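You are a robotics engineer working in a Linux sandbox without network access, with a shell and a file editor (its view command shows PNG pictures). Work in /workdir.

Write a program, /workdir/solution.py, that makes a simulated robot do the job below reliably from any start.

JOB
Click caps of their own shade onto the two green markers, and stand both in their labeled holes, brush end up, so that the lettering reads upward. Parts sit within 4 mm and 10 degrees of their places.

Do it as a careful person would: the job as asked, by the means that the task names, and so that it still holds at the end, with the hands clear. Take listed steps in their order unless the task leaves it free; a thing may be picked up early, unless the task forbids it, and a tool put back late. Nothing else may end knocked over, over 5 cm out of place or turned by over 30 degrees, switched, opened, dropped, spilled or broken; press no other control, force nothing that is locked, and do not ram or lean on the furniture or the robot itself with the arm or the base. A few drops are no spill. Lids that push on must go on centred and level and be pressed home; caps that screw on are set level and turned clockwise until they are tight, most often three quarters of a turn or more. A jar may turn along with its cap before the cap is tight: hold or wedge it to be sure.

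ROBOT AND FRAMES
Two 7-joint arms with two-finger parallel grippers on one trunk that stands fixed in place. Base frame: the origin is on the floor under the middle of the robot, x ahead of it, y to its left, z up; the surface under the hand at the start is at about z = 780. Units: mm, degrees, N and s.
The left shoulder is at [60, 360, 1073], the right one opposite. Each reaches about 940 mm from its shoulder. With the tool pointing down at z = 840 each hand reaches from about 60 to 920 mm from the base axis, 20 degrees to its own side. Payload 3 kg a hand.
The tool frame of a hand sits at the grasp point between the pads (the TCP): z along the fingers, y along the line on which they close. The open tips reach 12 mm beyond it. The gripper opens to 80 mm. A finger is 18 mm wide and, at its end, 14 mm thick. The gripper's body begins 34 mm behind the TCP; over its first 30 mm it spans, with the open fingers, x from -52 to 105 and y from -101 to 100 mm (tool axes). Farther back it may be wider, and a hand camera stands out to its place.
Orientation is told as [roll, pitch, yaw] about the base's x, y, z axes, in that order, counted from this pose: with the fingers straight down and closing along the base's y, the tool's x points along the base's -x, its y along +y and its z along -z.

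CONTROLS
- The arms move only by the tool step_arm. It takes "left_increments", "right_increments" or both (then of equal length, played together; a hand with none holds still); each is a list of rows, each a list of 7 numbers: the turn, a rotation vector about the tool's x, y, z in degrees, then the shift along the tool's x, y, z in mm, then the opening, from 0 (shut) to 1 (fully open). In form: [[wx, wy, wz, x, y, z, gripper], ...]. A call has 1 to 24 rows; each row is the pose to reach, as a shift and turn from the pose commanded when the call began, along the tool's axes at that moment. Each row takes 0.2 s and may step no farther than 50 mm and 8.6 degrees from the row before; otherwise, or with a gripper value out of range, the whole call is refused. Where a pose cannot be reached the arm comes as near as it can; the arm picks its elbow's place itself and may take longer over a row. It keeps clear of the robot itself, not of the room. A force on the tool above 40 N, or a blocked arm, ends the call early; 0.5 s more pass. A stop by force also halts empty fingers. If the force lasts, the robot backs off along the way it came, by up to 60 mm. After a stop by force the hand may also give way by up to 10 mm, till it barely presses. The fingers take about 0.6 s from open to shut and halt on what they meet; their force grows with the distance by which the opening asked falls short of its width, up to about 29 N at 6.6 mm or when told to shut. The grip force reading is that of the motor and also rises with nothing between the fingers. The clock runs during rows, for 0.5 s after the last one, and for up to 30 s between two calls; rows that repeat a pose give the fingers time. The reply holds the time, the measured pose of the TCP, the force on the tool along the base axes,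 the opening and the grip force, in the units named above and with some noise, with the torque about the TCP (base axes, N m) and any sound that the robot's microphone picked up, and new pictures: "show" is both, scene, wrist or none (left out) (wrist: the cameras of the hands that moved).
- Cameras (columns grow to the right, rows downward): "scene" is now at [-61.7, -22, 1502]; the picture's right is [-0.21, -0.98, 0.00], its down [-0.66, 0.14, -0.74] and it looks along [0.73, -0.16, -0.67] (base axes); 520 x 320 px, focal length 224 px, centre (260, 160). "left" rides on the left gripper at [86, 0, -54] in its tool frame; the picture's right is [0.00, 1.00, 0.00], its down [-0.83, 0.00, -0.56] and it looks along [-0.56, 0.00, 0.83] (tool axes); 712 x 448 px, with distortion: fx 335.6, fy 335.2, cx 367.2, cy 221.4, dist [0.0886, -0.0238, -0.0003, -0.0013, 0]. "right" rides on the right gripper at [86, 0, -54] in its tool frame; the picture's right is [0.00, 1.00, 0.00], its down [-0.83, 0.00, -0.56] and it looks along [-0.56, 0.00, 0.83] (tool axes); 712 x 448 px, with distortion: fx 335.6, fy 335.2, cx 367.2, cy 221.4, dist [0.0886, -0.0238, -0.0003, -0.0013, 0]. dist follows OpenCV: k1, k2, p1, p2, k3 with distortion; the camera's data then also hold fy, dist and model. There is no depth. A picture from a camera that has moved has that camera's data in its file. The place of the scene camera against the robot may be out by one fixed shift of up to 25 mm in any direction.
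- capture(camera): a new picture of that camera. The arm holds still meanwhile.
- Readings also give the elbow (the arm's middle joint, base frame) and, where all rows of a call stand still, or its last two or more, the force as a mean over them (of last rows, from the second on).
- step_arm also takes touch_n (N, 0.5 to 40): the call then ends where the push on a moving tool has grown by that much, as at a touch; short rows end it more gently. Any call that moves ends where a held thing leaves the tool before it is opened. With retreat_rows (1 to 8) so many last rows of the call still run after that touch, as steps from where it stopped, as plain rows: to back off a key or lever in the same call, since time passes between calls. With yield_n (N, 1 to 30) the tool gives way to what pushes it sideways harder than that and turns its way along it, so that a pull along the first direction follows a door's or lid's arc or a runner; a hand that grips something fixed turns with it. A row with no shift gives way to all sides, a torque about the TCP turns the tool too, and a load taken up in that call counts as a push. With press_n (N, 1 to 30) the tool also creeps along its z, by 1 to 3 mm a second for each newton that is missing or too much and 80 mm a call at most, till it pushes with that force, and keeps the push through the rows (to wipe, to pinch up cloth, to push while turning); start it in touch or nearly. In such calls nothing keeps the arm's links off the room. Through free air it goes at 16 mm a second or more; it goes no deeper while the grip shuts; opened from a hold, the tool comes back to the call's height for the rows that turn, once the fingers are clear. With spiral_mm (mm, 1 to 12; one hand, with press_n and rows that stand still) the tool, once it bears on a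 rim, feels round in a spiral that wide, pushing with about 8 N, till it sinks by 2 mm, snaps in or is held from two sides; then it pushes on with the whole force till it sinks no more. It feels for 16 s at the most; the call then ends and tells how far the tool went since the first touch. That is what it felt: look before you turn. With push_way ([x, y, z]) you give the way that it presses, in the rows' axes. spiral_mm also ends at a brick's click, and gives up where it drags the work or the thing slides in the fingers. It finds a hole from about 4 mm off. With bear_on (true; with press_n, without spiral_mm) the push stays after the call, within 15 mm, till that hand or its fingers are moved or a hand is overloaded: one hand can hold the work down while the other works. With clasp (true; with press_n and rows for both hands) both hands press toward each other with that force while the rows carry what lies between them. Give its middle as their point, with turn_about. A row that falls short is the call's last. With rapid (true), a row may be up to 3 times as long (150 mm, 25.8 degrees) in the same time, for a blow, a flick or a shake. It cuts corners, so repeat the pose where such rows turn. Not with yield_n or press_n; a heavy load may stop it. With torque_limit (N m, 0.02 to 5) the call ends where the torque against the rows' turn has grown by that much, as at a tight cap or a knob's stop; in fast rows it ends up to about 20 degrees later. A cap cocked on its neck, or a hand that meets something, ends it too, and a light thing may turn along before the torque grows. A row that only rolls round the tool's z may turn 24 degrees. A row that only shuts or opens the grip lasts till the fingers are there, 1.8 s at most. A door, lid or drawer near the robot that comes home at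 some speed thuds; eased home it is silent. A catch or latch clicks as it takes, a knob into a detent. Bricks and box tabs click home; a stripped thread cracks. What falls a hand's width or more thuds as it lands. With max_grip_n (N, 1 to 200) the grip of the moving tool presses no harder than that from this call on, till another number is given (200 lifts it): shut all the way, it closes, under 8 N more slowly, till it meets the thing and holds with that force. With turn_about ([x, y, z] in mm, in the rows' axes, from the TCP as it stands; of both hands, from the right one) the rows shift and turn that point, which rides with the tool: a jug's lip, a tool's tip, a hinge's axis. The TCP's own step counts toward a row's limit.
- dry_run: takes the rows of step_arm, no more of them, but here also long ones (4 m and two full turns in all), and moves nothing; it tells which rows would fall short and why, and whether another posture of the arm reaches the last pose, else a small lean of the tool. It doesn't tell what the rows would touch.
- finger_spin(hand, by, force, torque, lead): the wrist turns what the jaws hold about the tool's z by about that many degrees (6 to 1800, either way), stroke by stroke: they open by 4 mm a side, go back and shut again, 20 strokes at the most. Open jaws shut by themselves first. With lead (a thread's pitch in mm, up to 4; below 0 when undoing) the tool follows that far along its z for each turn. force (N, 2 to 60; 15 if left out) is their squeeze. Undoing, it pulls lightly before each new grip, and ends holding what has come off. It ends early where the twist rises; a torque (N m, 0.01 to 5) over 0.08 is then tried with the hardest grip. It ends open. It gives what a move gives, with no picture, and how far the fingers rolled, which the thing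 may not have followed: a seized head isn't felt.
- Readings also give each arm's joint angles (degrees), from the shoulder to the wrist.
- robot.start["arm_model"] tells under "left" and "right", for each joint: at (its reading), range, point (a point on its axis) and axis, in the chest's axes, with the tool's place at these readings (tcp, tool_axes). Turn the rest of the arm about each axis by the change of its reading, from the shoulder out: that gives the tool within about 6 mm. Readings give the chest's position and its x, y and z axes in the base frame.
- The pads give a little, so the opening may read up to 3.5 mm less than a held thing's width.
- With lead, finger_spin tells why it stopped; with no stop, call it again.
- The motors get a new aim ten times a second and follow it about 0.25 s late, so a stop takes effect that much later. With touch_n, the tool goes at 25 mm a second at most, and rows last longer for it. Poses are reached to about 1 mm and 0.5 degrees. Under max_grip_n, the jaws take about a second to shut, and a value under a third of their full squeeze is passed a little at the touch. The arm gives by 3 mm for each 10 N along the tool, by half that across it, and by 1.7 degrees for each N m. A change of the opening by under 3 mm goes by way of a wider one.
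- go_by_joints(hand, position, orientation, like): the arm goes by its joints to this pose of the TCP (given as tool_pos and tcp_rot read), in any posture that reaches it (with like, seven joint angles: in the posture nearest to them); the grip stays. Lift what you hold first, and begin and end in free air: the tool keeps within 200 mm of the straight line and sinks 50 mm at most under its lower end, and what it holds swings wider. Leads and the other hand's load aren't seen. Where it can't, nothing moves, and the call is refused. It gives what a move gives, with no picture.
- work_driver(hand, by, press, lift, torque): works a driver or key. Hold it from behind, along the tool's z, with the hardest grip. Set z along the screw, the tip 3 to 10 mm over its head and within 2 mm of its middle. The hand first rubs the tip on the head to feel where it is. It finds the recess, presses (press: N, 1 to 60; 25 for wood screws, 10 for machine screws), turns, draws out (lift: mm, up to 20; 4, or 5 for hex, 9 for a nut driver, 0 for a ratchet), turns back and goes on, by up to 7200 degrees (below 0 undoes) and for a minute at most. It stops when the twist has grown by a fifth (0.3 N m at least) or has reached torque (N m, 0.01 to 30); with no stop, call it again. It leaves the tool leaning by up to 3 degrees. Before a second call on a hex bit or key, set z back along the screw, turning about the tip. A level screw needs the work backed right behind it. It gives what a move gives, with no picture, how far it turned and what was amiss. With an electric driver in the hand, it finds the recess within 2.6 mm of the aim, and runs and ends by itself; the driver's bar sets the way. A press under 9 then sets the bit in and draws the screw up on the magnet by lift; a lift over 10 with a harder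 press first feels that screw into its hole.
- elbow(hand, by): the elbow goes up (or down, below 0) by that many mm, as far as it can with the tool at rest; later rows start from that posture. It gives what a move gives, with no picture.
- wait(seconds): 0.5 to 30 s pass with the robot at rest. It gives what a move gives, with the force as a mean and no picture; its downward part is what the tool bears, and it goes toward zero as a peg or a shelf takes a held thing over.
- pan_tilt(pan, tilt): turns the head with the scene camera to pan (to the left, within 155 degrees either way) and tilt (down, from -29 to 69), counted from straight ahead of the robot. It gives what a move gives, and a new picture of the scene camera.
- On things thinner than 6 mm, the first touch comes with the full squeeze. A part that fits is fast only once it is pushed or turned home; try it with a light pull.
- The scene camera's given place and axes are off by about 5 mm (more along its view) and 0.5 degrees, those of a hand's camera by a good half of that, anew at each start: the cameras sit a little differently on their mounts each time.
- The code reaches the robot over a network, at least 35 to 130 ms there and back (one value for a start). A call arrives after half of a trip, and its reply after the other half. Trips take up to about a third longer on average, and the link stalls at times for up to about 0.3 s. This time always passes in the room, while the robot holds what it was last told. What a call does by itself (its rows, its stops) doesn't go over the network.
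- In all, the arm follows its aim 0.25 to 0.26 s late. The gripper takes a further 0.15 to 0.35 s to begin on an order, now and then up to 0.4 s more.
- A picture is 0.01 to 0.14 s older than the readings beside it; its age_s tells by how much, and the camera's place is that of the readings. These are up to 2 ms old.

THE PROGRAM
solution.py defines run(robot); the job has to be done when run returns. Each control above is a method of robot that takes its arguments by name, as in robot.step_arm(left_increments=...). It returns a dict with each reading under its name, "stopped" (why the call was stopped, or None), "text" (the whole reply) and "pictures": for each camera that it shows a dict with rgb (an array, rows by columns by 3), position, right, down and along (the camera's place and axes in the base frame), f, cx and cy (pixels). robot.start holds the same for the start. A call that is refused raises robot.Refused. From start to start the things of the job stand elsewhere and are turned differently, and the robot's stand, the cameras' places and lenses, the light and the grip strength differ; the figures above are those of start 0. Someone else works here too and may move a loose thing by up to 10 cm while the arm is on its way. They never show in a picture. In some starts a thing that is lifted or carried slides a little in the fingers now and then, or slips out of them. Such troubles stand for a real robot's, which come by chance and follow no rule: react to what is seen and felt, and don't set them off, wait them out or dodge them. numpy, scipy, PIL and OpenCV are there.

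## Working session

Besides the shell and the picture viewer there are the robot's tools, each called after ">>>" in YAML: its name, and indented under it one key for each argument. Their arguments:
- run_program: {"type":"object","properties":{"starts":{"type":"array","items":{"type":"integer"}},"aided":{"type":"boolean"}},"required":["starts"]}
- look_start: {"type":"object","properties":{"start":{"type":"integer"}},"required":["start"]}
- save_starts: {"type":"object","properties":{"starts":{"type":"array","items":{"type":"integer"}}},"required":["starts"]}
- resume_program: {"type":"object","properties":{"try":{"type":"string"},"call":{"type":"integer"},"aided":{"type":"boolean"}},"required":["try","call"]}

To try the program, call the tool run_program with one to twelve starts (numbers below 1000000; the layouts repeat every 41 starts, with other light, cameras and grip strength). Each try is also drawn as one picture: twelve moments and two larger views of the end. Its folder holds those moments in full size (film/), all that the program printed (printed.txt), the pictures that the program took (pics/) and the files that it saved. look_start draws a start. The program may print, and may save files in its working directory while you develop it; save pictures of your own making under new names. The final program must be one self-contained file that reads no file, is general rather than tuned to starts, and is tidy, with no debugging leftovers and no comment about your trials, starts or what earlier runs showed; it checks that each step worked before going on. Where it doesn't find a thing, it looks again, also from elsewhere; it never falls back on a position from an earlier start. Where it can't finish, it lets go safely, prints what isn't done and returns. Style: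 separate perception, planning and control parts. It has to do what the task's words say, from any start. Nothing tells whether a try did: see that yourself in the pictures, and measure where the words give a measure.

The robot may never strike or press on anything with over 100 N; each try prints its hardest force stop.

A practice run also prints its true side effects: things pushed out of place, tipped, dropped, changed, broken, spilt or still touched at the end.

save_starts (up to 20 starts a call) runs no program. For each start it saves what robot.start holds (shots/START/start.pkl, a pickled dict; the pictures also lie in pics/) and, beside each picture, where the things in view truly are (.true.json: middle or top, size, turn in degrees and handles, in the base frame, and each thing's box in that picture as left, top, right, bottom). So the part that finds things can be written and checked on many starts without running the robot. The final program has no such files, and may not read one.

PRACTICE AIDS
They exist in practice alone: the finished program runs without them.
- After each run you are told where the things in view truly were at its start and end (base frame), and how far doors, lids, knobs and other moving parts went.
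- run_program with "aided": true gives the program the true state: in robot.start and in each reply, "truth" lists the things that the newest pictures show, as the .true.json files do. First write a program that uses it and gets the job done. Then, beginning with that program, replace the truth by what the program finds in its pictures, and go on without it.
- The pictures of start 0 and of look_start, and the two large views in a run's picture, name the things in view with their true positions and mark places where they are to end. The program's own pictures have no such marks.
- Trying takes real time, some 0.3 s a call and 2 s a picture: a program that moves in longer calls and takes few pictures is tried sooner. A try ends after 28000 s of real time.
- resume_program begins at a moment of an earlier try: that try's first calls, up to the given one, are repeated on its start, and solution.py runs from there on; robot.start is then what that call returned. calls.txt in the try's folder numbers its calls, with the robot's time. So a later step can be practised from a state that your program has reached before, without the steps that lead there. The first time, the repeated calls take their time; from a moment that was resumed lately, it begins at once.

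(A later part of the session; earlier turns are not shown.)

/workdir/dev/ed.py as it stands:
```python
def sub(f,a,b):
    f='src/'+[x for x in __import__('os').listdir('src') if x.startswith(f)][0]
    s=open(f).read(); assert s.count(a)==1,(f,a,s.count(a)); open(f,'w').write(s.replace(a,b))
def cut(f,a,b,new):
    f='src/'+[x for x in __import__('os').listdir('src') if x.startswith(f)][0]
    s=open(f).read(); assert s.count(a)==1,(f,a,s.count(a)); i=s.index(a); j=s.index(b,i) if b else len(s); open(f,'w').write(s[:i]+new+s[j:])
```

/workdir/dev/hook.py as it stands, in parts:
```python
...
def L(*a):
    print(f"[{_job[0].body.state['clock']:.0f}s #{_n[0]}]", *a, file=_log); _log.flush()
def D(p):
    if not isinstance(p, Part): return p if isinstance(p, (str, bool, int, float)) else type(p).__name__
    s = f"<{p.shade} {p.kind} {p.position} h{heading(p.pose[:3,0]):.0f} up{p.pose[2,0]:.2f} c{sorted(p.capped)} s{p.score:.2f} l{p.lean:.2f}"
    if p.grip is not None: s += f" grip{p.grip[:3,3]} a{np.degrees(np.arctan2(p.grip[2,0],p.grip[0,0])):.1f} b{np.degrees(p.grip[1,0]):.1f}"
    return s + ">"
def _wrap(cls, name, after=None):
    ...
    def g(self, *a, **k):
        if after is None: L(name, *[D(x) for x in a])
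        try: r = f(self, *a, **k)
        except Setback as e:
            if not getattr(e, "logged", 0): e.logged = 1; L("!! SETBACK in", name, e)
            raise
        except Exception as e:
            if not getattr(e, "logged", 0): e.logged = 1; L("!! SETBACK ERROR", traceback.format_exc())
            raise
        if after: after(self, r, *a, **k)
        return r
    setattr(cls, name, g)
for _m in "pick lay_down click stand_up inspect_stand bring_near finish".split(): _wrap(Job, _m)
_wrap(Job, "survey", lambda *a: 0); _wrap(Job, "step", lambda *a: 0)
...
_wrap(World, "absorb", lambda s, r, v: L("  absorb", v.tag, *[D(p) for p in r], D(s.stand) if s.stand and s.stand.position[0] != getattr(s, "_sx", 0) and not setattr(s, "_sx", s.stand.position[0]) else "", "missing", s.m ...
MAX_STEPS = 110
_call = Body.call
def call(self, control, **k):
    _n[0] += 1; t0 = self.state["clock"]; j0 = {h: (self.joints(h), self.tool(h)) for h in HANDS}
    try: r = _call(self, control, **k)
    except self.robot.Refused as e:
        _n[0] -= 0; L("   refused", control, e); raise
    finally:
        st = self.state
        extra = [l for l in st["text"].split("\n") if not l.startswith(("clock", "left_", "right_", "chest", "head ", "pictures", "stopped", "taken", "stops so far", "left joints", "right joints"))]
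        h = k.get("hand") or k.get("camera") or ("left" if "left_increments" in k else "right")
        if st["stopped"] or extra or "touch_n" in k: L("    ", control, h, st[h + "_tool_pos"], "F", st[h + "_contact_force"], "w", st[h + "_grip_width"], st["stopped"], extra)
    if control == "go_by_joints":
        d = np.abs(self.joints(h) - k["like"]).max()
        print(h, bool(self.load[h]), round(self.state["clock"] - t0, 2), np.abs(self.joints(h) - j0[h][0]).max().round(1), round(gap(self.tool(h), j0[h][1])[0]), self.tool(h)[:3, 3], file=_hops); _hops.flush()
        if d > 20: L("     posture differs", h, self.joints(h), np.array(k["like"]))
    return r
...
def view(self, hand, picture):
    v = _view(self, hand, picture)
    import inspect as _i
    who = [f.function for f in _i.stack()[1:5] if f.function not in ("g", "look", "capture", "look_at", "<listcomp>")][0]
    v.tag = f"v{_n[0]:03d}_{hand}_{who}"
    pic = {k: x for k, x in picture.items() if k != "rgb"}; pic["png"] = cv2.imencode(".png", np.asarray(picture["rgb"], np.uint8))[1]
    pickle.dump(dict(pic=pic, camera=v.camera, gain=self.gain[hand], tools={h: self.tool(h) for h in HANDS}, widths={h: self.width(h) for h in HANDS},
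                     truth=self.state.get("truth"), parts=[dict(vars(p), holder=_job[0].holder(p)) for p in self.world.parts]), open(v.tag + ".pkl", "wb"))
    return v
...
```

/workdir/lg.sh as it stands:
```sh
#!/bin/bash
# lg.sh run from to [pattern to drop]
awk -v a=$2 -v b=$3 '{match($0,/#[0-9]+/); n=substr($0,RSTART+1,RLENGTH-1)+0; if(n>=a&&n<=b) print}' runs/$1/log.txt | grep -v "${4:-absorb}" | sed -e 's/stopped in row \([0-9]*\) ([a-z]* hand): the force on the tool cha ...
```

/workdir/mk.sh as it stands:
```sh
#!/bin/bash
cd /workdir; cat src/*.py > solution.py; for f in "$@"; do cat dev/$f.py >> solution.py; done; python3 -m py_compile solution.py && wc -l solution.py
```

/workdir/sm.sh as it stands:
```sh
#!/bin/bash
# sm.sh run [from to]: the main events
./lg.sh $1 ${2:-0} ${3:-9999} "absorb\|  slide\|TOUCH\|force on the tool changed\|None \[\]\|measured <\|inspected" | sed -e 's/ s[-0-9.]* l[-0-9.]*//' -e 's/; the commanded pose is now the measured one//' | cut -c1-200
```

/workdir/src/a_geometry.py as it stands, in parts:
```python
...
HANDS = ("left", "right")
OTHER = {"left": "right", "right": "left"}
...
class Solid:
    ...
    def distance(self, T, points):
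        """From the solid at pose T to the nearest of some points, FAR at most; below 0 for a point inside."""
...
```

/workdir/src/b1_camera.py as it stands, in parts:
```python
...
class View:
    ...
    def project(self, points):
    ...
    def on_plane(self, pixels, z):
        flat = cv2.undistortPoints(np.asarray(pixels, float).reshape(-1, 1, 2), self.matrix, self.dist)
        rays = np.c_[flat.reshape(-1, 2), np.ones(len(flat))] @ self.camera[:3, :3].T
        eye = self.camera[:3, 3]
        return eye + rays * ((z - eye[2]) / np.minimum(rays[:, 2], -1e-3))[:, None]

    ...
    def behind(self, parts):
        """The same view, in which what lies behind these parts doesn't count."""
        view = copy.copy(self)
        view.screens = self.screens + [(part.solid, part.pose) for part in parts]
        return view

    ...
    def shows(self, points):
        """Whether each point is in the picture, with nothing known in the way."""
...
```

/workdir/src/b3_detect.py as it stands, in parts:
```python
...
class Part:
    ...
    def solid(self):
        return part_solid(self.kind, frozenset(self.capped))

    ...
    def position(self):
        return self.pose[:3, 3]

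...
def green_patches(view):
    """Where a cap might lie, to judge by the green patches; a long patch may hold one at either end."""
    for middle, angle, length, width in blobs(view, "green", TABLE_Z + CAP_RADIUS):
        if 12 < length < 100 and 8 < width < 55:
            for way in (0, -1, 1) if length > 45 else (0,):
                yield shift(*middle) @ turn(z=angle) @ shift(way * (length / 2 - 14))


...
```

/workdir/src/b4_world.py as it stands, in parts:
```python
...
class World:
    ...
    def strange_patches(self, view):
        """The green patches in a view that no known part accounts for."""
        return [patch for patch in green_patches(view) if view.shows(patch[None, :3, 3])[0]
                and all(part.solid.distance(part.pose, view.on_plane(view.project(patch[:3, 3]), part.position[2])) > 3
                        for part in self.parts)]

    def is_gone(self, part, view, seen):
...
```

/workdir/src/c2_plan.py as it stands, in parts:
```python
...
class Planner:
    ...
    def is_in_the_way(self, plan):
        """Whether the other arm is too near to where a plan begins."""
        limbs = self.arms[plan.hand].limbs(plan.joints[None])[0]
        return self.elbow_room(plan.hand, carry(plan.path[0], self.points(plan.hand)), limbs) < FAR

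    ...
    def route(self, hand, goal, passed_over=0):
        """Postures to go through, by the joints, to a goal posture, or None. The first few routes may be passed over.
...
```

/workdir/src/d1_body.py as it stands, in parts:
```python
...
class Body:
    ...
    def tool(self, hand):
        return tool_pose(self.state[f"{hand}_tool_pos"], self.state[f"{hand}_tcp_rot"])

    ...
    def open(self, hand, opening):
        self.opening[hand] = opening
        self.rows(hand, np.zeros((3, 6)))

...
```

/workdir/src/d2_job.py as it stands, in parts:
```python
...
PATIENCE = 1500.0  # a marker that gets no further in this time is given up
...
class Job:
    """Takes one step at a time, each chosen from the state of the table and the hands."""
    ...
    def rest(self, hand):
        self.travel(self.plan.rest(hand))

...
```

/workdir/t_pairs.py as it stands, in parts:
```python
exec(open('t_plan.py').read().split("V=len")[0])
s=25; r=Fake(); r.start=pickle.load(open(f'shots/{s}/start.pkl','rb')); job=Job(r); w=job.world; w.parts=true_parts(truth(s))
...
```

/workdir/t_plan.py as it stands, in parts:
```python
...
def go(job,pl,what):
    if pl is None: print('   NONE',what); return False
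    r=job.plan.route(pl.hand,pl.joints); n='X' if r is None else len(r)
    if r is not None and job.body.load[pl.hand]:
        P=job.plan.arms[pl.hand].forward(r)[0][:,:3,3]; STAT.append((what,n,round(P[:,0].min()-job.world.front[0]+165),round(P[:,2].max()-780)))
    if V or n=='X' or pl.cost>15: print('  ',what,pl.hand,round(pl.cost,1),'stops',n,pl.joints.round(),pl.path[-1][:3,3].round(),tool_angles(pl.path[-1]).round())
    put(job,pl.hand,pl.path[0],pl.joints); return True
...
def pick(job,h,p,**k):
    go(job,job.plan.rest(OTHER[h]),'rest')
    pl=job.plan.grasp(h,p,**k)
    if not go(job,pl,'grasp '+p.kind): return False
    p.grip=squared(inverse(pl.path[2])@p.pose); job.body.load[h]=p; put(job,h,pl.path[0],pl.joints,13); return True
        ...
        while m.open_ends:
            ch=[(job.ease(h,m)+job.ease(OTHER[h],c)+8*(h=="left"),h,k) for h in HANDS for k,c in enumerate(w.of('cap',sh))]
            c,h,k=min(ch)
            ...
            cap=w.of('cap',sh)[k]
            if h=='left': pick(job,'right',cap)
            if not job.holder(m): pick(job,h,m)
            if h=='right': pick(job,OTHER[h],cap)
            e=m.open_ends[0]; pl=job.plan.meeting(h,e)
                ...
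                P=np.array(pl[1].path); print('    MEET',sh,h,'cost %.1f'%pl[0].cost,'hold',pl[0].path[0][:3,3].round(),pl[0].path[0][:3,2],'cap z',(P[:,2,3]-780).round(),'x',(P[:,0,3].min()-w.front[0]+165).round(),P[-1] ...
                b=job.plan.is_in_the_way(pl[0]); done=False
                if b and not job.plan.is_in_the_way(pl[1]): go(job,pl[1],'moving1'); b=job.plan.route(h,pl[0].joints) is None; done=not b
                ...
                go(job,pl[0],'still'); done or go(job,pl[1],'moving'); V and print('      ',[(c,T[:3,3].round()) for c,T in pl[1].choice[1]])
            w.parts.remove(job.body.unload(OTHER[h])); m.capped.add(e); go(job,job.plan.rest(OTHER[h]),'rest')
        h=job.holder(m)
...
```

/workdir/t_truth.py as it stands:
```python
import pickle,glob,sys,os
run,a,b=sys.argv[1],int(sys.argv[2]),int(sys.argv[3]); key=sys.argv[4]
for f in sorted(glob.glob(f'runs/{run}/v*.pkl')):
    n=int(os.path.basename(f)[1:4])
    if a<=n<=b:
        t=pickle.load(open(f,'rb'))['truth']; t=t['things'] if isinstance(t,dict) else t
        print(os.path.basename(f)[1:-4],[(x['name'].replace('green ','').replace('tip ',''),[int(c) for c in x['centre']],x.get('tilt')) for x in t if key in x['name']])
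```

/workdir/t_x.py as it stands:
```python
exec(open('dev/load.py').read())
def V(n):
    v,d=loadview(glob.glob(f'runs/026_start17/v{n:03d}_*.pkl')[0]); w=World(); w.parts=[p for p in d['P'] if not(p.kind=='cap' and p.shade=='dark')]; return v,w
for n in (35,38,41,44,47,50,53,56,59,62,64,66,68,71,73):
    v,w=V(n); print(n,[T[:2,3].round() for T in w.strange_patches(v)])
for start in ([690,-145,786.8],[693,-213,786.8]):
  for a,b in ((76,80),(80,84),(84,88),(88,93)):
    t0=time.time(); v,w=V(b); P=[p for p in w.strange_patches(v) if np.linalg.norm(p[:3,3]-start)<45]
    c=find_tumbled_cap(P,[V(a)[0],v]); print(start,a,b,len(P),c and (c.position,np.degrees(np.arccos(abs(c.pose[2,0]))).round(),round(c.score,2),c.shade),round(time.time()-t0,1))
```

```bash
cd /workdir; python3 - <<'E'
exec(open('dev/ed.py').read())
sub('b4','''        return [patch for patch in green_patches(view) if view.shows(patch[None, :3, 3])[0]
                and all(part.solid.distance(part.pose, view.on_plane(view.project(patch[:3, 3]), part.position[2])) > 3
                        for part in self.parts)]
''','''        view = view.behind(self.parts)
        return [patch for patch in green_patches(view) if view.shows(patch[None, :3, 3])[0]]
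''')
s=open('t_plan.py').read()
s=s.replace('+8*(h=="left")','').replace("            if h=='left': pick(job,'right',cap)\n","").replace("if h=='right': pick(job,OTHER[h],cap)","pick(job,OTHER[h],cap)")
i=s.index("                b=job.plan.is_in_the_way(pl[0])"); j=s.index("            w.parts.remove(")
s=s[:i]+'''                for a,b in (pl[::-1],pl):
                    if a is pl[0] or job.plan.is_in_the_way(a): go(job,job.plan.rest(b.hand),'aside')
                    go(job,a,'cap1' if a is pl[1] else 'mark1')
                    if job.plan.route(b.hand,b.joints) is not None: break
                go(job,b,'cap2' if b is pl[1] else 'mark2')
'''+s[j:]
s=s.replace("pl.cost>15","pl.cost>30")
open('t_plan.py','w').write(s)
s=open('dev/hook.py').read()
s=s.replace('"pick lay_down click stand_up inspect_stand bring_near finish"','"pick lay_down click stand_up inspect_stand bring_near finish examine"')
s=s.replace('''    except self.robot.Refused as e:''','''    except Setback as e:
        L("   slipped at", *[(h, j0[h][1][:3, 3], self.tool(h)[:3, 3]) for h in HANDS if h in str(e)], "front", self.world.front); raise
    except self.robot.Refused as e:''')
s=s.replace('''if not isinstance(p, Part): return p if isinstance(p, (str, bool, int, float))''','''if not isinstance(p, Part): return p if isinstance(p, (str, bool, int, float, np.ndarray))''')
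s=s.replace('''"look_at", "<listcomp>")''','''"look_at", "<listcomp>", "<genexpr>", "look_with_either")''').replace("_i.stack()[1:5]","_i.stack()[1:9]")
s=s.replace('MAX_STEPS = 110','MAX_STEPS = 70; PATIENCE = 900')
s+='''_gather = Job.gather
def gather(self, still, moving):
    L("  meeting cost %.1f" % still.cost, "holder", still.path[0][:3, 3], still.path[0][:3, 2], "capper", moving.path[-1][:3, 3], moving.path[-1][:3, 2], "z", np.array(moving.path)[:, 2, 3] - 780)
    _gather(self, still, moving)
Job.gather = gather
'''
open('dev/hook.py','w').write(s)
E
sed -i 's/for n in (35,38,41,44,47,50,53,56,59,62,64,66,68,71,73)/for n in (38,50,53,73)/' t_x.py; OMP_NUM_THREADS=1 python3 t_x.py | head -8
(OMP_NUM_THREADS=1 python3 t_plan.py 0 5 > /tmp/a.txt 2>&1 &  OMP_NUM_THREADS=1 python3 t_plan.py 12 17 > /tmp/b.txt 2>&1; wait); cat /tmp/a.txt /tmp/b.txt | grep -v "MEET" | cut -c1-330
```

```text
38 [array([ 692., -136.])]
50 []
53 [array([709., 124.]), array([ 709., -129.]), array([ 689., -217.]), array([ 691., -157.])]
73 [array([ 685., -141.]), array([ 698., -150.]), array([ 672., -131.]), array([ 697., -213.])]
[690, -145, 786.8] 76 80 1 None 4.9
[690, -145, 786.8] 80 84 3 (array([ 680.4, -131.5,  803.7]), np.float64(22.0), np.float32(0.71), 'dark') 4.3
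[690, -145, 786.8] 84 88 3 (array([ 681. , -131.5,  803.1]), np.float64(20.0), np.float32(0.79), 'dark') 1.6
[690, -145, 786.8] 88 93 3 (array([ 680.6, -131.5,  803.8]), np.float64(21.0), np.float32(0.75), 'dark') 12.9
0 [710. 112. 826.] []
    rest:8/220/160 cap1:5/220/258 mark2:7/248/266 lay:4/154/218 rest:2/220/110 cap1:5/248/191 mark2:7/180/232 rest:7/220/318 cap1:5/231/188 mark2:6/211/220 lay:6/130/268 stand:5/165/224 stand:10/181/411
   t 36.6
1 [560. 262. 826.] []
    rest:6/220/143 cap1:6/209/290 mark2:7/251/296 lay:4/165/237 rest:4/220/110 cap1:8/220/227 mark2:8/201/225 rest:8/220/294 cap1:6/243/200 mark2:7/218/225 lay:5/165/218 stand:6/200/224 stand:8/165/324
   t 35.8
2 [660. 112. 826.] []
   grasp cap left 35.0 stops 2 [  10.   69.   40.   54.  -41.   35. -195.] [ 808. -104.  801.] [-11.  32. 117.]
    rest:7/220/167 cap1:5/229/257 mark2:7/249/266 lay:4/148/218 rest:2/220/110 cap1:5/266/233 mark2:7/179/217 rest:8/209/210 cap1:7/243/270 mark2:6/240/240 lay:5/130/217 stand:5/165/224 stand:10/179/402
   t 37.6
3 [560. 212. 826.] []
    rest:6/220/145 cap1:6/208/288 mark2:7/249/294 lay:4/165/237 rest:4/220/110 cap1:6/255/230 mark2:7/197/225 rest:8/220/291 cap1:7/203/185 mark2:7/212/225 lay:5/165/210 stand:6/200/224 stand:8/165/324
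   t 32.0
4 [510. 162. 826.] []
    rest:7/220/147 cap1:6/222/288 mark2:8/252/294 lay:4/165/237 rest:3/220/110 cap1:5/265/225 mark2:6/210/225 rest:7/220/269 cap1:6/233/186 mark2:6/204/225 lay:5/200/193 stand:5/250/224 stand:9/165/324
   t 31.8
12 [610. 262. 826.] []
    rest:6/220/143 cap1:5/210/239 mark2:7/247/245 lay:3/165/187 rest:4/220/110 cap1:5/231/188 mark2:8/195/225 rest:8/220/301 cap1:6/255/227 mark2:7/221/225 lay:5/165/235 stand:6/200/224 stand:8/165/324
   t 31.5
13 [560. 112. 826.] []
    rest:8/220/145 cap1:6/242/195 mark2:7/252/202 lay:3/183/161 rest:3/220/110 cap1:6/255/227 mark2:6/194/225 rest:7/220/280 cap1:5/248/181 mark2:7/234/235 lay:6/165/208 stand:5/200/224 stand:7/200/324
   t 36.6
14 [610. 312. 826.] []
    rest:6/220/143 cap1:6/230/259 mark2:8/251/266 lay:4/165/215 rest:5/220/110 cap1:5/255/233 mark2:8/195/225 rest:8/220/306 cap1:7/214/173 mark2:7/221/225 lay:6/165/247 stand:6/200/224 stand:8/165/324
   t 32.4
15 [610. 212. 826.] []
    rest:7/220/149 cap1:6/208/261 mark2:7/248/268 lay:4/165/218 rest:4/220/110 cap1:5/244/193 mark2:8/188/225 rest:8/220/300 cap1:7/220/183 mark2:7/215/225 lay:5/126/188 stand:7/164/224 stand:8/165/324
   t 35.7
16 [610. 162. 826.] []
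    rest:7/220/144 cap1:6/239/208 mark2:7/251/199 lay:3/183/159 rest:3/220/110 cap1:6/255/227 mark2:6/195/225 rest:7/220/297 cap1:6/223/202 mark2:6/205/225 lay:5/165/225 stand:6/200/224 stand:8/200/324
   t 35.8
```

```bash
cd /workdir; ./mk.sh hook
```

```text
2044 solution.py
```

>>> run_program:
  starts: [14,17,16,0,2,21]
  aided: true

```text
start 14: the program ran to its end; ended at 704 s after 400 calls; force stops 0; side effects: none; picture: runs/027_start14/film.png
truly, at the start (base frame, mm): light green marker middle [593.0, -152.0, 790.0], turned 148.0 degrees; dark green marker middle [716.0, 182.0, 786.0], turned -125.0 degrees; light green brush tip cap middle [731.0, 92.0, 787.0], turned 36.0 degrees; light green fine tip cap middle [757.0, 250.0, 787.0], turned 37.0 degrees; dark green brush tip cap middle [589.0, 198.0, 797.0], turned -89.0 degrees; spray button middle [630.0, 575.0, 892.0], slid to -0.0 (shut 0.0, open 6.0); wooden marker stand middle [610.0, 312.0, 803.0], turned -90.0 degrees; stamp scrubber middle [625.0, 440.0, 786.0], turned -88.0 degrees; stamp cleaner spray middle [630.0, 575.0, 830.0], turned -90.0 degrees; flower stamp middle [750.0, 425.0, 789.0], turned -100.0 degrees; thanks stamp middle [745.0, 335.0, 789.0], turned -82.0 degrees; star stamp middle [745.0, 505.0, 789.0], turned -70.0 degrees; dark green fine tip cap middle [653.0, 226.0, 787.0], turned 55.0 degrees; turtle card strip middle [628.0, -35.0, 784.0]; grid paper pad middle [627.0, -68.0, 782.0], turned -102.0 degrees; gift box lid middle [625.0, 740.0, 816.0], turned -84.0 degrees
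truly, at the end (base frame, mm): light green marker middle [610.0, 293.0, 884.0], turned -180.0 degrees; dark green marker middle [610.0, 333.0, 884.0], turned 180.0 degrees; light green brush tip cap middle [610.0, 293.0, 931.0], turned 0.0 degrees; dark green brush tip cap middle [610.0, 333.0, 931.0], turned 0.0 degrees; stamp cleaner spray middle [630.0, 575.0, 830.0], turned -90.0 degrees; green card strip middle [640.0, -410.0, 780.0]; stamp scrubber middle [625.0, 440.0, 786.0], turned -88.0 degrees; dotted embossing plate middle [625.0, -575.0, 783.0], turned -88.0 degrees; white card panel middle [648.0, -295.0, 780.0]; dark green fine tip cap middle [610.0, 333.0, 807.0], turned 0.0 degrees; gift box lid middle [625.0, 740.0, 816.0], turned -84.0 degrees; wooden marker stand middle [610.0, 312.0, 803.0], turned -90.0 degrees; gift box middle [625.0, 740.0, 800.0], turned -84.0 degrees; star stamp middle [745.0, 505.0, 789.0], turned -70.0 degrees; flower stamp middle [750.0, 425.0, 789.0], turned -100.0 degrees; small white card middle [760.0, -565.0, 780.0]
truly, parts that move: spray button slides from 0 (shut) to 6 (open) mm: -0 at the start, -0 to -0 on the way, -0 at the end; square punch lever turns from 0 (shut) to 20 (open) degrees: -0 at the start, -0 to -0 on the way, -0 at the end; turtle stamp case lid turns from 0 (shut) to 178 (open) degrees: -0 at the start, -0 to -0 on the way, -0 at the end; square punch ram slides from 0 (shut) to 8 (open) mm: -0 at the start, -0 to -0 on the way, -0 at the end
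Setback: something slipped out of the right hand

start 17: the program ran to its end; ended at 962 s after 506 calls; force stops 0; side effects: none; picture: runs/027_start17/film.png
truly, at the start (base frame, mm): light green marker middle [624.0, -204.0, 790.0], turned 139.0 degrees; dark green marker middle [787.0, 85.0, 786.0], turned -126.0 degrees; light green brush tip cap middle [800.0, 13.0, 787.0], turned 27.0 degrees; light green fine tip cap middle [803.0, 135.0, 787.0], turned 43.0 degrees; dark green brush tip cap middle [661.0, 103.0, 797.0], turned -91.0 degrees; grid paper pad middle [672.0, -128.0, 782.0], turned -111.0 degrees; turtle card strip middle [678.0, -95.0, 784.0]; white card panel middle [698.0, -395.0, 780.0]; spray button middle [680.0, 475.0, 892.0], slid to -0.0 (shut 0.0, open 6.0); wooden marker stand middle [660.0, 212.0, 803.0], turned -90.0 degrees; stamp scrubber middle [675.0, 340.0, 786.0], turned -88.0 degrees; green card strip middle [690.0, -510.0, 780.0]; stamp cleaner spray middle [680.0, 475.0, 830.0], turned -90.0 degrees; square punch lever middle [904.0, -400.0, 833.0], turned to -0.0 degrees (shut 0.0, open 20.0); turtle stamp middle [894.0, -29.0, 789.0], turned -40.0 degrees; turtle stamp case lid middle [939.0, -179.0, 794.0], turned to -0.0 degrees (shut 0.0, open 178.0)
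truly, at the end (base frame, mm): light green marker middle [661.0, 192.0, 884.0], turned -180.0 degrees; dark green marker middle [660.0, 233.0, 884.0], turned -179.0 degrees; light green brush tip cap middle [661.0, 192.0, 931.0], turned 0.0 degrees; dark green brush tip cap middle [660.0, 233.0, 931.0], turned 1.0 degrees; stamp cleaner spray middle [680.0, 475.0, 830.0], turned -90.0 degrees; stamp scrubber middle [675.0, 340.0, 786.0], turned -88.0 degrees; white card panel middle [698.0, -395.0, 780.0]; green card strip middle [690.0, -510.0, 780.0]; dark green fine tip cap middle [660.0, 233.0, 807.0], turned 1.0 degrees; gift box lid middle [675.0, 640.0, 816.0], turned -84.0 degrees; wooden marker stand middle [660.0, 212.0, 803.0], turned -90.0 degrees; gift box middle [675.0, 640.0, 800.0], turned -84.0 degrees; star stamp middle [795.0, 405.0, 789.0], turned -70.0 degrees; dotted embossing plate middle [675.0, -675.0, 783.0], turned -88.0 degrees; flower stamp middle [800.0, 325.0, 789.0], turned -100.0 degrees; grid paper pad middle [672.0, -128.0, 782.0], turned -111.0 degrees
truly, parts that move: spray button slides from 0 (shut) to 6 (open) mm: -0 at the start, -0 to -0 on the way, -0 at the end; square punch lever turns from 0 (shut) to 20 (open) degrees: -0 at the start, -0 to -0 on the way, -0 at the end; turtle stamp case lid turns from 0 (shut) to 178 (open) degrees: -0 at the start, -0 to -0 on the way, -0 at the end; square punch ram slides from 0 (shut) to 8 (open) mm: -0 at the start, -0 to -0 on the way, -0 at the end
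Setback: something slipped out of the left hand
Setback: the cap does not stay on this end
Setback: the cap needs a new grip
Setback: something slipped out of the left hand

start 16: the program ran to its end; ended at 743 s after 390 calls; force stops 0; side effects: none; picture: runs/027_start16/film.png
truly, at the start (base frame, mm): light green marker middle [574.0, -242.0, 790.0], turned 142.0 degrees; dark green marker middle [707.0, 54.0, 786.0], turned -113.0 degrees; light green brush tip cap middle [738.0, -15.0, 787.0], turned 30.0 degrees; light green fine tip cap middle [766.0, 107.0, 787.0], turned 69.0 degrees; dark green brush tip cap middle [580.0, 44.0, 797.0], turned -78.0 degrees; spray button middle [630.0, 425.0, 892.0], slid to -0.0 (shut 0.0, open 6.0); wooden marker stand middle [610.0, 162.0, 803.0], turned -90.0 degrees; grid paper pad middle [617.0, -163.0, 782.0], turned -108.0 degrees; turtle card strip middle [622.0, -129.0, 784.0]; stamp scrubber middle [625.0, 290.0, 786.0], turned -88.0 degrees; stamp cleaner spray middle [630.0, 425.0, 830.0], turned -90.0 degrees; dark green fine tip cap middle [636.0, 84.0, 787.0], turned 67.0 degrees; thanks stamp middle [745.0, 185.0, 789.0], turned -82.0 degrees; flower stamp middle [750.0, 275.0, 789.0], turned -100.0 degrees; star stamp middle [745.0, 355.0, 789.0], turned -70.0 degrees; white card panel middle [648.0, -445.0, 780.0]
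truly, at the end (base frame, mm): light green marker middle [610.0, 142.0, 884.0], turned -175.0 degrees; dark green marker middle [610.0, 183.0, 884.0], turned 180.0 degrees; dark green brush tip cap middle [610.0, 183.0, 931.0], turned -90.0 degrees; stamp cleaner spray middle [630.0, 425.0, 830.0], turned -90.0 degrees; white card panel middle [648.0, -445.0, 780.0]; gift box lid middle [625.0, 590.0, 816.0], turned -84.0 degrees; stamp scrubber middle [625.0, 290.0, 786.0], turned -88.0 degrees; gift box middle [625.0, 590.0, 800.0], turned -84.0 degrees; green card strip middle [640.0, -560.0, 780.0]; dark green fine tip cap middle [610.0, 183.0, 807.0], turned 0.0 degrees; wooden marker stand middle [610.0, 162.0, 803.0], turned -90.0 degrees; star stamp middle [745.0, 355.0, 789.0], turned -70.0 degrees; grid paper pad middle [617.0, -163.0, 782.0], turned -108.0 degrees; flower stamp middle [750.0, 275.0, 789.0], turned -100.0 degrees; turtle card strip middle [622.0, -129.0, 784.0]; dotted embossing plate middle [625.0, -725.0, 783.0], turned -88.0 degrees
truly, parts that move: spray button slides from 0 (shut) to 6 (open) mm: -0 at the start, -0 to -0 on the way, -0 at the end; turtle stamp case lid turns from 0 (shut) to 178 (open) degrees: -0 at the start, -0 to -0 on the way, -0 at the end; square punch lever turns from 0 (shut) to 20 (open) degrees: -0 at the start, -0 to -0 on the way, -0 at the end; stamp press lid turns from 0 (shut) to 178 (open) degrees: -0 at the start, -0 to -0 on the way, -0 at the end; square punch ram slides from 0 (shut) to 8 (open) mm: -0 at the start, -0 to -0 on the way, -0 at the end
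Setback: something slipped out of the right hand

start 0: the program ran to its end; ended at 636 s after 348 calls; force stops 0; side effects: none; picture: runs/027_start0/film.png
truly, at the start (base frame, mm): light green marker middle [706.0, -343.0, 790.0], turned 162.0 degrees; dark green marker middle [803.0, -15.0, 786.0], turned -123.0 degrees; light green brush tip cap middle [781.0, -74.0, 787.0], turned 50.0 degrees; light green fine tip cap middle [774.0, 122.0, 787.0], turned 66.0 degrees; dark green brush tip cap middle [676.0, -4.0, 797.0], turned -87.0 degrees; spray button middle [730.0, 375.0, 892.0], slid to -0.0 (shut 0.0, open 6.0); stamp scrubber middle [725.0, 240.0, 786.0], turned -88.0 degrees; stamp cleaner spray middle [730.0, 375.0, 830.0], turned -90.0 degrees; wooden marker stand middle [710.0, 112.0, 803.0], turned -90.0 degrees; flower stamp middle [850.0, 225.0, 789.0], turned -100.0 degrees; star stamp middle [845.0, 305.0, 789.0], turned -70.0 degrees; dark green fine tip cap middle [739.0, 26.0, 787.0], turned 57.0 degrees; thanks stamp middle [845.0, 135.0, 789.0], turned -82.0 degrees; grid paper pad middle [719.0, -254.0, 782.0], turned -88.0 degrees; turtle card strip middle [712.0, -221.0, 784.0]; gift box lid middle [725.0, 540.0, 816.0], turned -84.0 degrees
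truly, at the end (base frame, mm): light green marker middle [710.0, 93.0, 884.0], turned 180.0 degrees; dark green marker middle [710.0, 132.0, 884.0], turned 180.0 degrees; light green brush tip cap middle [710.0, 93.0, 931.0], turned 0.0 degrees; dark green brush tip cap middle [710.0, 132.0, 931.0], turned 0.0 degrees; stamp cleaner spray middle [730.0, 375.0, 830.0], turned -90.0 degrees; gift box lid middle [725.0, 540.0, 816.0], turned -84.0 degrees; gift box middle [725.0, 540.0, 800.0], turned -84.0 degrees; white card panel middle [748.0, -495.0, 780.0]; grid paper pad middle [719.0, -254.0, 782.0], turned -88.0 degrees; stamp scrubber middle [725.0, 240.0, 786.0], turned -88.0 degrees; turtle card strip middle [712.0, -221.0, 784.0]; green card strip middle [740.0, -610.0, 780.0]; star stamp middle [845.0, 305.0, 789.0], turned -70.0 degrees; dark green fine tip cap middle [710.0, 132.0, 807.0], turned 0.0 degrees; wooden marker stand middle [710.0, 112.0, 803.0], turned -90.0 degrees; flower stamp middle [850.0, 225.0, 789.0], turned -100.0 degrees
truly, parts that move: spray button slides from 0 (shut) to 6 (open) mm: -0 at the start, -0 to -0 on the way, -0 at the end; stamp press lid turns from 0 (shut) to 178 (open) degrees: -0 at the start, -0 to -0 on the way, -0 at the end; turtle stamp case lid turns from 0 (shut) to 178 (open) degrees: -0 at the start, -0 to -0 on the way, -0 at the end; square punch lever turns from 0 (shut) to 20 (open) degrees: -0 at the start, -0 to -0 on the way, -0 at the end; square punch ram slides from 0 (shut) to 8 (open) mm: -0 at the start, -0 to -0 on the way, -0 at the end

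start 2: the program ran to its end; ended at 692 s after 382 calls; force stops 0; side effects: none; picture: runs/027_start2/film.png
truly, at the start (base frame, mm): light green marker middle [660.0, -342.0, 790.0], turned 145.0 degrees; dark green marker middle [802.0, 29.0, 786.0], turned -113.0 degrees; light green brush tip cap middle [810.0, -106.0, 787.0], turned 33.0 degrees; light green fine tip cap middle [682.0, -24.0, 787.0], turned 72.0 degrees; dark green brush tip cap middle [675.0, 18.0, 797.0], turned -77.0 degrees; spray button middle [680.0, 375.0, 892.0], slid to -0.0 (shut 0.0, open 6.0); stamp cleaner spray middle [680.0, 375.0, 830.0], turned -90.0 degrees; stamp scrubber middle [675.0, 240.0, 786.0], turned -88.0 degrees; wooden marker stand middle [660.0, 112.0, 803.0], turned -90.0 degrees; turtle card strip middle [701.0, -227.0, 784.0]; flower stamp middle [800.0, 225.0, 789.0], turned -100.0 degrees; grid paper pad middle [698.0, -261.0, 782.0], turned -105.0 degrees; star stamp middle [795.0, 305.0, 789.0], turned -70.0 degrees; thanks stamp middle [795.0, 135.0, 789.0], turned -82.0 degrees; dark green fine tip cap middle [731.0, 59.0, 787.0], turned 67.0 degrees; gift box lid middle [675.0, 540.0, 816.0], turned -84.0 degrees
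truly, at the end (base frame, mm): light green marker middle [660.0, 92.0, 884.0], turned -180.0 degrees; dark green marker middle [660.0, 131.0, 884.0], turned -176.0 degrees; dark green brush tip cap middle [660.0, 131.0, 931.0], turned 94.0 degrees; stamp cleaner spray middle [680.0, 375.0, 830.0], turned -90.0 degrees; gift box lid middle [675.0, 540.0, 816.0], turned -84.0 degrees; gift box middle [675.0, 540.0, 800.0], turned -84.0 degrees; white card panel middle [698.0, -495.0, 780.0]; stamp scrubber middle [675.0, 240.0, 786.0], turned -88.0 degrees; grid paper pad middle [698.0, -261.0, 782.0], turned -105.0 degrees; green card strip middle [690.0, -610.0, 780.0]; turtle card strip middle [701.0, -227.0, 784.0]; dark green fine tip cap middle [660.0, 131.0, 807.0], turned 4.0 degrees; wooden marker stand middle [660.0, 112.0, 803.0], turned -90.0 degrees; flower stamp middle [800.0, 225.0, 789.0], turned -100.0 degrees; square punch ram middle [878.0, -500.0, 814.0], slid to -0.0 (shut 0.0, open 8.0); stamp press lid middle [880.0, 510.0, 797.0], turned to -0.0 degrees (shut 0.0, open 178.0)
truly, parts that move: spray button slides from 0 (shut) to 6 (open) mm: -0 at the start, -0 to -0 on the way, -0 at the end; turtle stamp case lid turns from 0 (shut) to 178 (open) degrees: -0 at the start, -0 to -0 on the way, -0 at the end; stamp press lid turns from 0 (shut) to 178 (open) degrees: -0 at the start, -0 to -0 on the way, -0 at the end; square punch lever turns from 0 (shut) to 20 (open) degrees: -0 at the start, -0 to -0 on the way, -0 at the end; square punch ram slides from 0 (shut) to 8 (open) mm: -0 at the start, -0 to -0 on the way, -0 at the end

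start 21: the program ran to its end; ended at 653 s after 362 calls; force stops 0; side effects: none; picture: runs/027_start21/film.png
truly, at the start (base frame, mm): light green marker middle [635.0, -200.0, 790.0], turned 145.0 degrees; dark green marker middle [778.0, 85.0, 786.0], turned -120.0 degrees; light green brush tip cap middle [788.0, 35.0, 787.0], turned 32.0 degrees; light green fine tip cap middle [795.0, 125.0, 787.0], turned 43.0 degrees; dark green brush tip cap middle [650.0, 90.0, 797.0], turned -84.0 degrees; spray button middle [680.0, 475.0, 892.0], slid to -0.0 (shut 0.0, open 6.0); wooden marker stand middle [660.0, 212.0, 803.0], turned -90.0 degrees; grid paper pad middle [674.0, -119.0, 782.0], turned -105.0 degrees; stamp scrubber middle [675.0, 340.0, 786.0], turned -88.0 degrees; turtle card strip middle [677.0, -85.0, 784.0]; stamp cleaner spray middle [680.0, 475.0, 830.0], turned -90.0 degrees; dark green fine tip cap middle [711.0, 123.0, 787.0], turned 60.0 degrees; thanks stamp middle [795.0, 235.0, 789.0], turned -82.0 degrees; flower stamp middle [800.0, 325.0, 789.0], turned -100.0 degrees; star stamp middle [795.0, 405.0, 789.0], turned -70.0 degrees; white card panel middle [698.0, -395.0, 780.0]
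truly, at the end (base frame, mm): light green marker middle [659.0, 191.0, 884.0], turned -179.0 degrees; dark green marker middle [661.0, 233.0, 884.0], turned 180.0 degrees; light green brush tip cap middle [659.0, 191.0, 931.0], turned 1.0 degrees; dark green brush tip cap middle [661.0, 233.0, 931.0], turned 0.0 degrees; stamp cleaner spray middle [680.0, 475.0, 830.0], turned -90.0 degrees; stamp scrubber middle [675.0, 340.0, 786.0], turned -88.0 degrees; white card panel middle [698.0, -395.0, 780.0]; green card strip middle [690.0, -510.0, 780.0]; dark green fine tip cap middle [661.0, 233.0, 807.0], turned 0.0 degrees; gift box lid middle [675.0, 640.0, 816.0], turned -84.0 degrees; wooden marker stand middle [660.0, 212.0, 803.0], turned -90.0 degrees; gift box middle [675.0, 640.0, 800.0], turned -84.0 degrees; star stamp middle [795.0, 405.0, 789.0], turned -70.0 degrees; flower stamp middle [800.0, 325.0, 789.0], turned -100.0 degrees; dotted embossing plate middle [675.0, -675.0, 783.0], turned -88.0 degrees; thanks stamp middle [795.0, 235.0, 789.0], turned -82.0 degrees
truly, parts that move: spray button slides from 0 (shut) to 6 (open) mm: -0 at the start, -0 to -0 on the way, -0 at the end; turtle stamp case lid turns from 0 (shut) to 178 (open) degrees: -0 at the start, -0 to -0 on the way, -0 at the end; square punch ram slides from 0 (shut) to 8 (open) mm: -0 at the start, -0 to -0 on the way, -0 at the end; square punch lever turns from 0 (shut) to 20 (open) degrees: -0 at the start, -0 to -0 on the way, -0 at the end
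```

```bash
cd /workdir; cp -r src old/src_27; ./sm.sh 027_start17 | grep -v "^\[[0-9]*s #[0-9]*\] picked" | head -60; grep -h "slipped at" runs/027*/log.txt; python3 t_truth.py 027_start16 380 400 "light green"; python3 t_truth.py 027_start2 370 400 "light green"; ls runs/027_start16/film
```

```text
[30s #9] pick left <dark marker [774.3 93.8 787.5] h144 c[1]> cap
[76s #26] pick right <dark cap [660.5 103.3 797.5] h-1 up-1.00 c[]> cap
[121s #50] click left
[121s #50] meeting cost 22.2 holder [ 609. 14.6 1044.8] [ 0. -0. -1.] capper [ 609. -38.1 1037.3] [ 0. 1. -0.] z [257.7 208.7 200.2 162.9 162.8 257.3 257.3]
[161s #74] fit_held dark marker [17.9 0. 7.1] a179.3 b-0.0 -> s0.86 [17.8 0.1 7.2] a-176.4 b-0.0>
[161s #74] fit_held dark cap [ 0.2 -0. 9. ] a89.7 b-0.0 -> s0.93 [-0.5 0.1 9. ] a89.9 b-0.0>
[186s #89] step_arm right [609.1, -36.8, 1041.9] F [0.1, -2.7, -0.2] w 13.5 None ['heard: snap']
[186s #89] pushed -0/0 -0/1 0/1 0/1 -0/0 -1/1 -0/1 -1/0 -1/0 -0/1 -0/0 -0/0 -2/0 -3/0
[193s #95] pull 3.1
[200s #98] lay_down left
[222s #112] pick right <light marker [ 634.9 -194. 787.5] h48 c[]> cap
[255s #126] pick left <light cap [802.9 135.1 786.8] h133 c[]> cap
[298s #148] click right
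[298s #148] meeting cost 20.4 holder [ 609. -37.5 1009. ] [ 0. 1. -0.] capper [609. -23. 946.1] [-0. -1. 0.] z [129. 167. 166.8 285.3 285.5 129.6 166.1]
[326s #164] slipped at ('left', array([609.3, 47.2, 908.8]), array([546.6, -8.8, 946.6])) front [519. 210.9 780. ]
[326s #164] !! SETBACK in measure_loads something slipped out of the left hand
[339s #173] pick left <light cap [800.1 12.6 786.8] h114 c[]> cap
[382s #192] click right
[382s #192] meeting cost 21.8 holder [ 637.2 -67.5 1010.4] [0.4 0.9 0.3] capper [610.8 -21.4 970.7] [-0.2 -0.9 -0.2] z [178.7 209.1 286.5 324.7 247.7 164.9 190.7]
[420s #216] fit_held light cap [-0.3 -0. 8. ] a167.9 b-0.0 -> s0.87 [-1. 0.1 8.9] a167.0 b0.5>
[420s #216] fit_held light marker [-0.7 0. 8.4] a-0.6 b0.0 -> s0.66 [-4.2 0.1 10.5] a-0.9 b0.3>
[444s #229] step_arm left [608.9, -15.8, 967.8] F [-2.6, 3.0, -5.4] w 13.6 None ['heard: snap']
[444s #229] pushed -0/1 -0/0 -0/1 -0/1 0/0 0/1 0/0 0/1 0/1 -0/1 -3/0 -7/1
[452s #236] pull -4.8
[456s #237] step_arm left [578.8, 14.7, 926.4] F [0.4, 0.7, -0.4] w 13.6 None ['heard: pop']
[458s #238] !! SETBACK in click the cap does not stay on this end
[458s #238] click right
[458s #238] meeting cost 21.2 holder [ 666.2 -39.5 1017.9] [0. 1. 0.] capper [ 606. -20.7 1018.1] [ 0.2 -1. 0. ] z [238.1 176.4 302.4 176.3 302.3 238.1 238.1]
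[481s #253] fit_held light cap [-1. 0.1 8.9] a167.0 b0.5 -> s0.88 [-0.6 -0.2 8.5] a166.5 b-0.2>
[481s #253] fit_held light marker [-4.2 0.1 10.5] a-0.9 b0.3 -> s0.72 [-6.5 0.1 10.8] a-0.0 b0.3>
[506s #267] step_arm left [609.2, -21.2, 1018.0] F [-4.0, 0.5, -2.0] w 13.6 None ['heard: snap']
[506s #267] pushed -0/0 -0/1 0/1 1/0 -0/1 0/0 0/1 0/0 0/1 -0/1 -0/1 -3/1 -4/2
[511s #271] pull 2.9
[518s #274] pick left <light cap [567.4 4.3 797.5] h0 up-1.00 c[]> cap
[555s #293] click right
[555s #293] lay_down left
[578s #306] !! SETBACK in click the cap needs a new grip
[578s #306] pick left <light cap [519. 160.9 798. ] h0 up0.79 c[]> cap
[612s #322] click right
[612s #322] meeting cost 22.4 holder [ 660.8 -38.5 1011.9] [-0.4 0.9 0.4] capper [605.3 -21.4 970. ] [ 0.5 -0.8 -0.2] z [178.4 280.7 177.6 327.4 250.9 164.2 190. ]
[622s #326] slipped at ('left', array([547. , 199. , 916.2]), array([553.4, 207.5, 967.5])) front [519. 210.9 780. ]
[622s #326] !! SETBACK in click something slipped out of the left hand
[674s #356] pick left <light cap [ 518.7 -154.9 786.8] h146 c[]> cap
[707s #371] click right
[707s #371] meeting cost 19.9 holder [ 608.9 -39.8 1011.6] [-0. 1. -0.] capper [609. -21.9 944.2] [-0. -1. 0.] z [127.5 164. 163.8 289.2 290. 127.7 164.2]
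[748s #397] fit_held light cap [-0.6 -0. 7.1] a0.1 b0.0 -> s0.92 [-1.1 -0.1 7.6] a-0.1 b0.1>
[748s #397] fit_held light marker [-6.5 0.1 10.8] a-0.0 b0.3 -> s0.79 [-6.3 0.1 10.6] a-0.5 b0.4>
[772s #411] step_arm left [609.4, -22.0, 945.5] F [-0.4, 0.5, -3.4] w 12.7 None ['heard: snap']
[772s #411] pushed -0/1 0/0 -0/1 0/0 -0/0 0/1 1/0 0/0 1/0 -0/1 1/1 -2/0 -3/1
[777s #415] pull 3.6
[783s #418] lay_down right
[812s #435] inspect_stand left
[819s #438] pick left <light marker [484. 160.9 786.8] h0 c[-1, 1]> stand
[845s #449] stand_up Plan
[860s #459] fit_held light marker [25.3 -0. 26.1] a-150.1 b-0.0 -> s0.89 [23.2 0.2 29.3] a-145.6 b-0.1>
[883s #468] inspect_stand left
[887s #470] pick left <dark marker [483.8 89.8 787.5] h1 c[-1, 1]> stand
[916s #483] stand_up Plan
[938s #496] fit_held dark marker [25.8 0. 25.1] a-150.3 b-0.0 -> s0.84 [25.6 0.1 27.2] a-149.5 b-0.1>
[962s #506] finish
[129s #65]    slipped at ('right', array([ 560.8, -116.6,  968.7]), array([494.9,   1.7, 906.6])) front [470.1 312.2 780. ]
[164s #68]    slipped at ('right', array([554.9, -40.8, 872. ]), array([525.5, -93.6, 883.2])) front [469.9 161.4 780. ]
[326s #164]    slipped at ('left', array([609.3,  47.2, 908.8]), array([546.6,  -8.8, 946.6])) front [519.  210.9 780. ]
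[622s #326]    slipped at ('left', array([547. , 199. , 916.2]), array([553.4, 207.5, 967.5])) front [519.  210.9 780. ]
380_left_stand_up [('light marker', [610, 142, 884], 0), ('light brush cap', [610, 142, 931], 0), ('light fine cap', [610, 142, 807], 180)]
387_right_stand_up [('light marker', [610, 142, 884], 0), ('light brush cap', [610, 142, 931], 0), ('light fine cap', [610, 142, 807], 180)]
371_right_stand_up [('light marker', [660, 92, 884], 0), ('light brush cap', [660, 92, 931], 0), ('light fine cap', [660, 92, 807], 180)]
372_left_stand_up [('light marker', [660, 92, 884], 0), ('light brush cap', [660, 92, 931], 0), ('light fine cap', [660, 92, 807], 180)]
379_right_stand_up [('light marker', [660, 92, 884], 0), ('light brush cap', [660, 92, 931], 0), ('light fine cap', [660, 92, 807], 180)]
00_0s.png
01_38s.png
02_69s.png
03_114s.png
04_147s.png
05_188s.png
06_235s.png
07_295s.png
08_368s.png
09_504s.png
10_624s.png
11_743s.png
```

View /workdir/runs/027_start16/film.png

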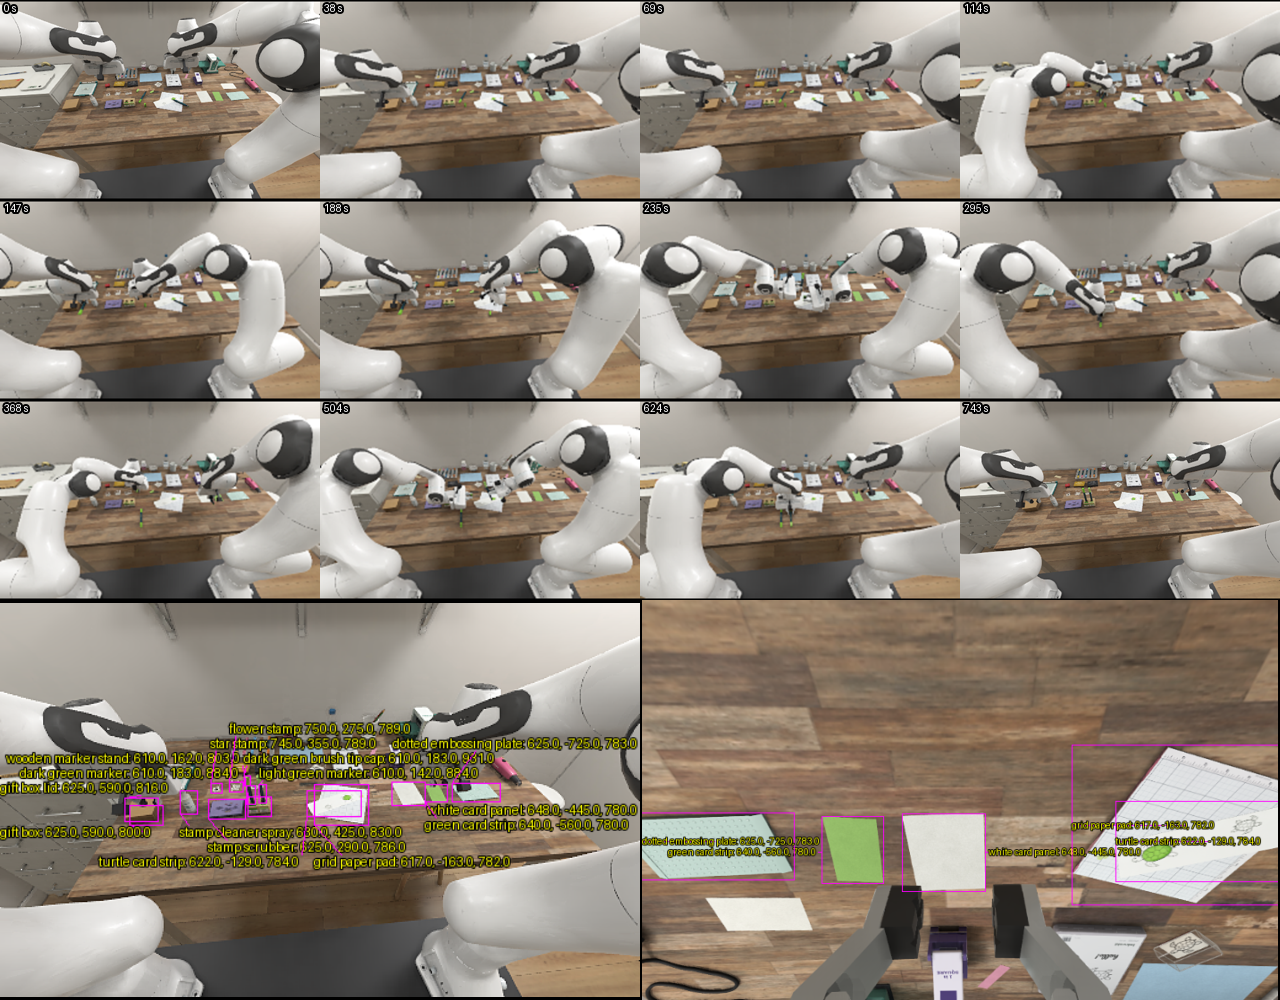

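```bash
cd /workdir; ./mk.sh; cat > t_lint.py <<'E'
import ast,re,collections
src=open('solution.py').read(); t=ast.parse(src)
use=collections.Counter()
for n in ast.walk(t):
    if isinstance(n,ast.Name) and isinstance(n.ctx,ast.Load): use[n.id]+=1
    if isinstance(n,ast.Attribute) and isinstance(n.ctx,ast.Load): use[n.attr]+=1
for n in ast.walk(t):
    if isinstance(n,(ast.FunctionDef,ast.ClassDef)) and not use[n.name] and not n.name.startswith('__'): print('unused def',n.name)
    if isinstance(n,(ast.Import,ast.ImportFrom)):
        for a in n.names:
            if not use[(a.asname or a.name)]: print('unused import',a.name)
    if isinstance(n,ast.FunctionDef):
        st={x.id for x in ast.walk(n) if isinstance(x,ast.Name) and isinstance(x.ctx,ast.Store)}|{a.arg for a in n.args.args}
        ld={x.id for x in ast.walk(n) if isinstance(x,ast.Name) and isinstance(x.ctx,ast.Load)}
        if st-ld-{'_','self'}: print('unused local',n.name,st-ld-{'_','self'})
for n in t.body:
    if isinstance(n,ast.Assign):
        for x in ast.walk(n.targets[0]):
            if isinstance(x,ast.Name) and not use[x.id]: print('unused const',x.id)
for i,l in enumerate(src.split('\n'),1):
    if len(l)>120 or l!=l.rstrip(): print(i,len(l),l.strip())
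for m in re.finditer(r'\S(\n+)# -{20}(.*)(\n+)',src): print(len(m[1])-1,len(m[3])-1,m[2][-40:])
E
python3 t_lint.py
```

```text
1950 solution.py
681 128 if marker.score > GOOD_FIT["marker"] and green.max() > 0.4 and in_sight(marker, view) == 1 and marker.sharpness > SHARP:
1323 123 rest, height = min((turn(x=roll) for roll in (0, 90, 180, 270)), key=lambda R: (part.grip @ R.T)[2, 2]), CAP_RADIUS
1930 122 """Lowers a marker to the floor of its hole, trying close by if it meets the rim; returns whether it got there."""
2 1 ------------------------------- geometry
3 2 -------------------- perception: cameras
2 1 ----------- perception: fitting outlines
2 1 ---------- perception: finding the parts
1 2 ----- perception: the state of the table
1 1 --------------------- planning: the arms
2 1 ---------- planning: paths for the hands
1 1 ------------- control: hands and cameras
2 1 ----------------------- control: the job
```

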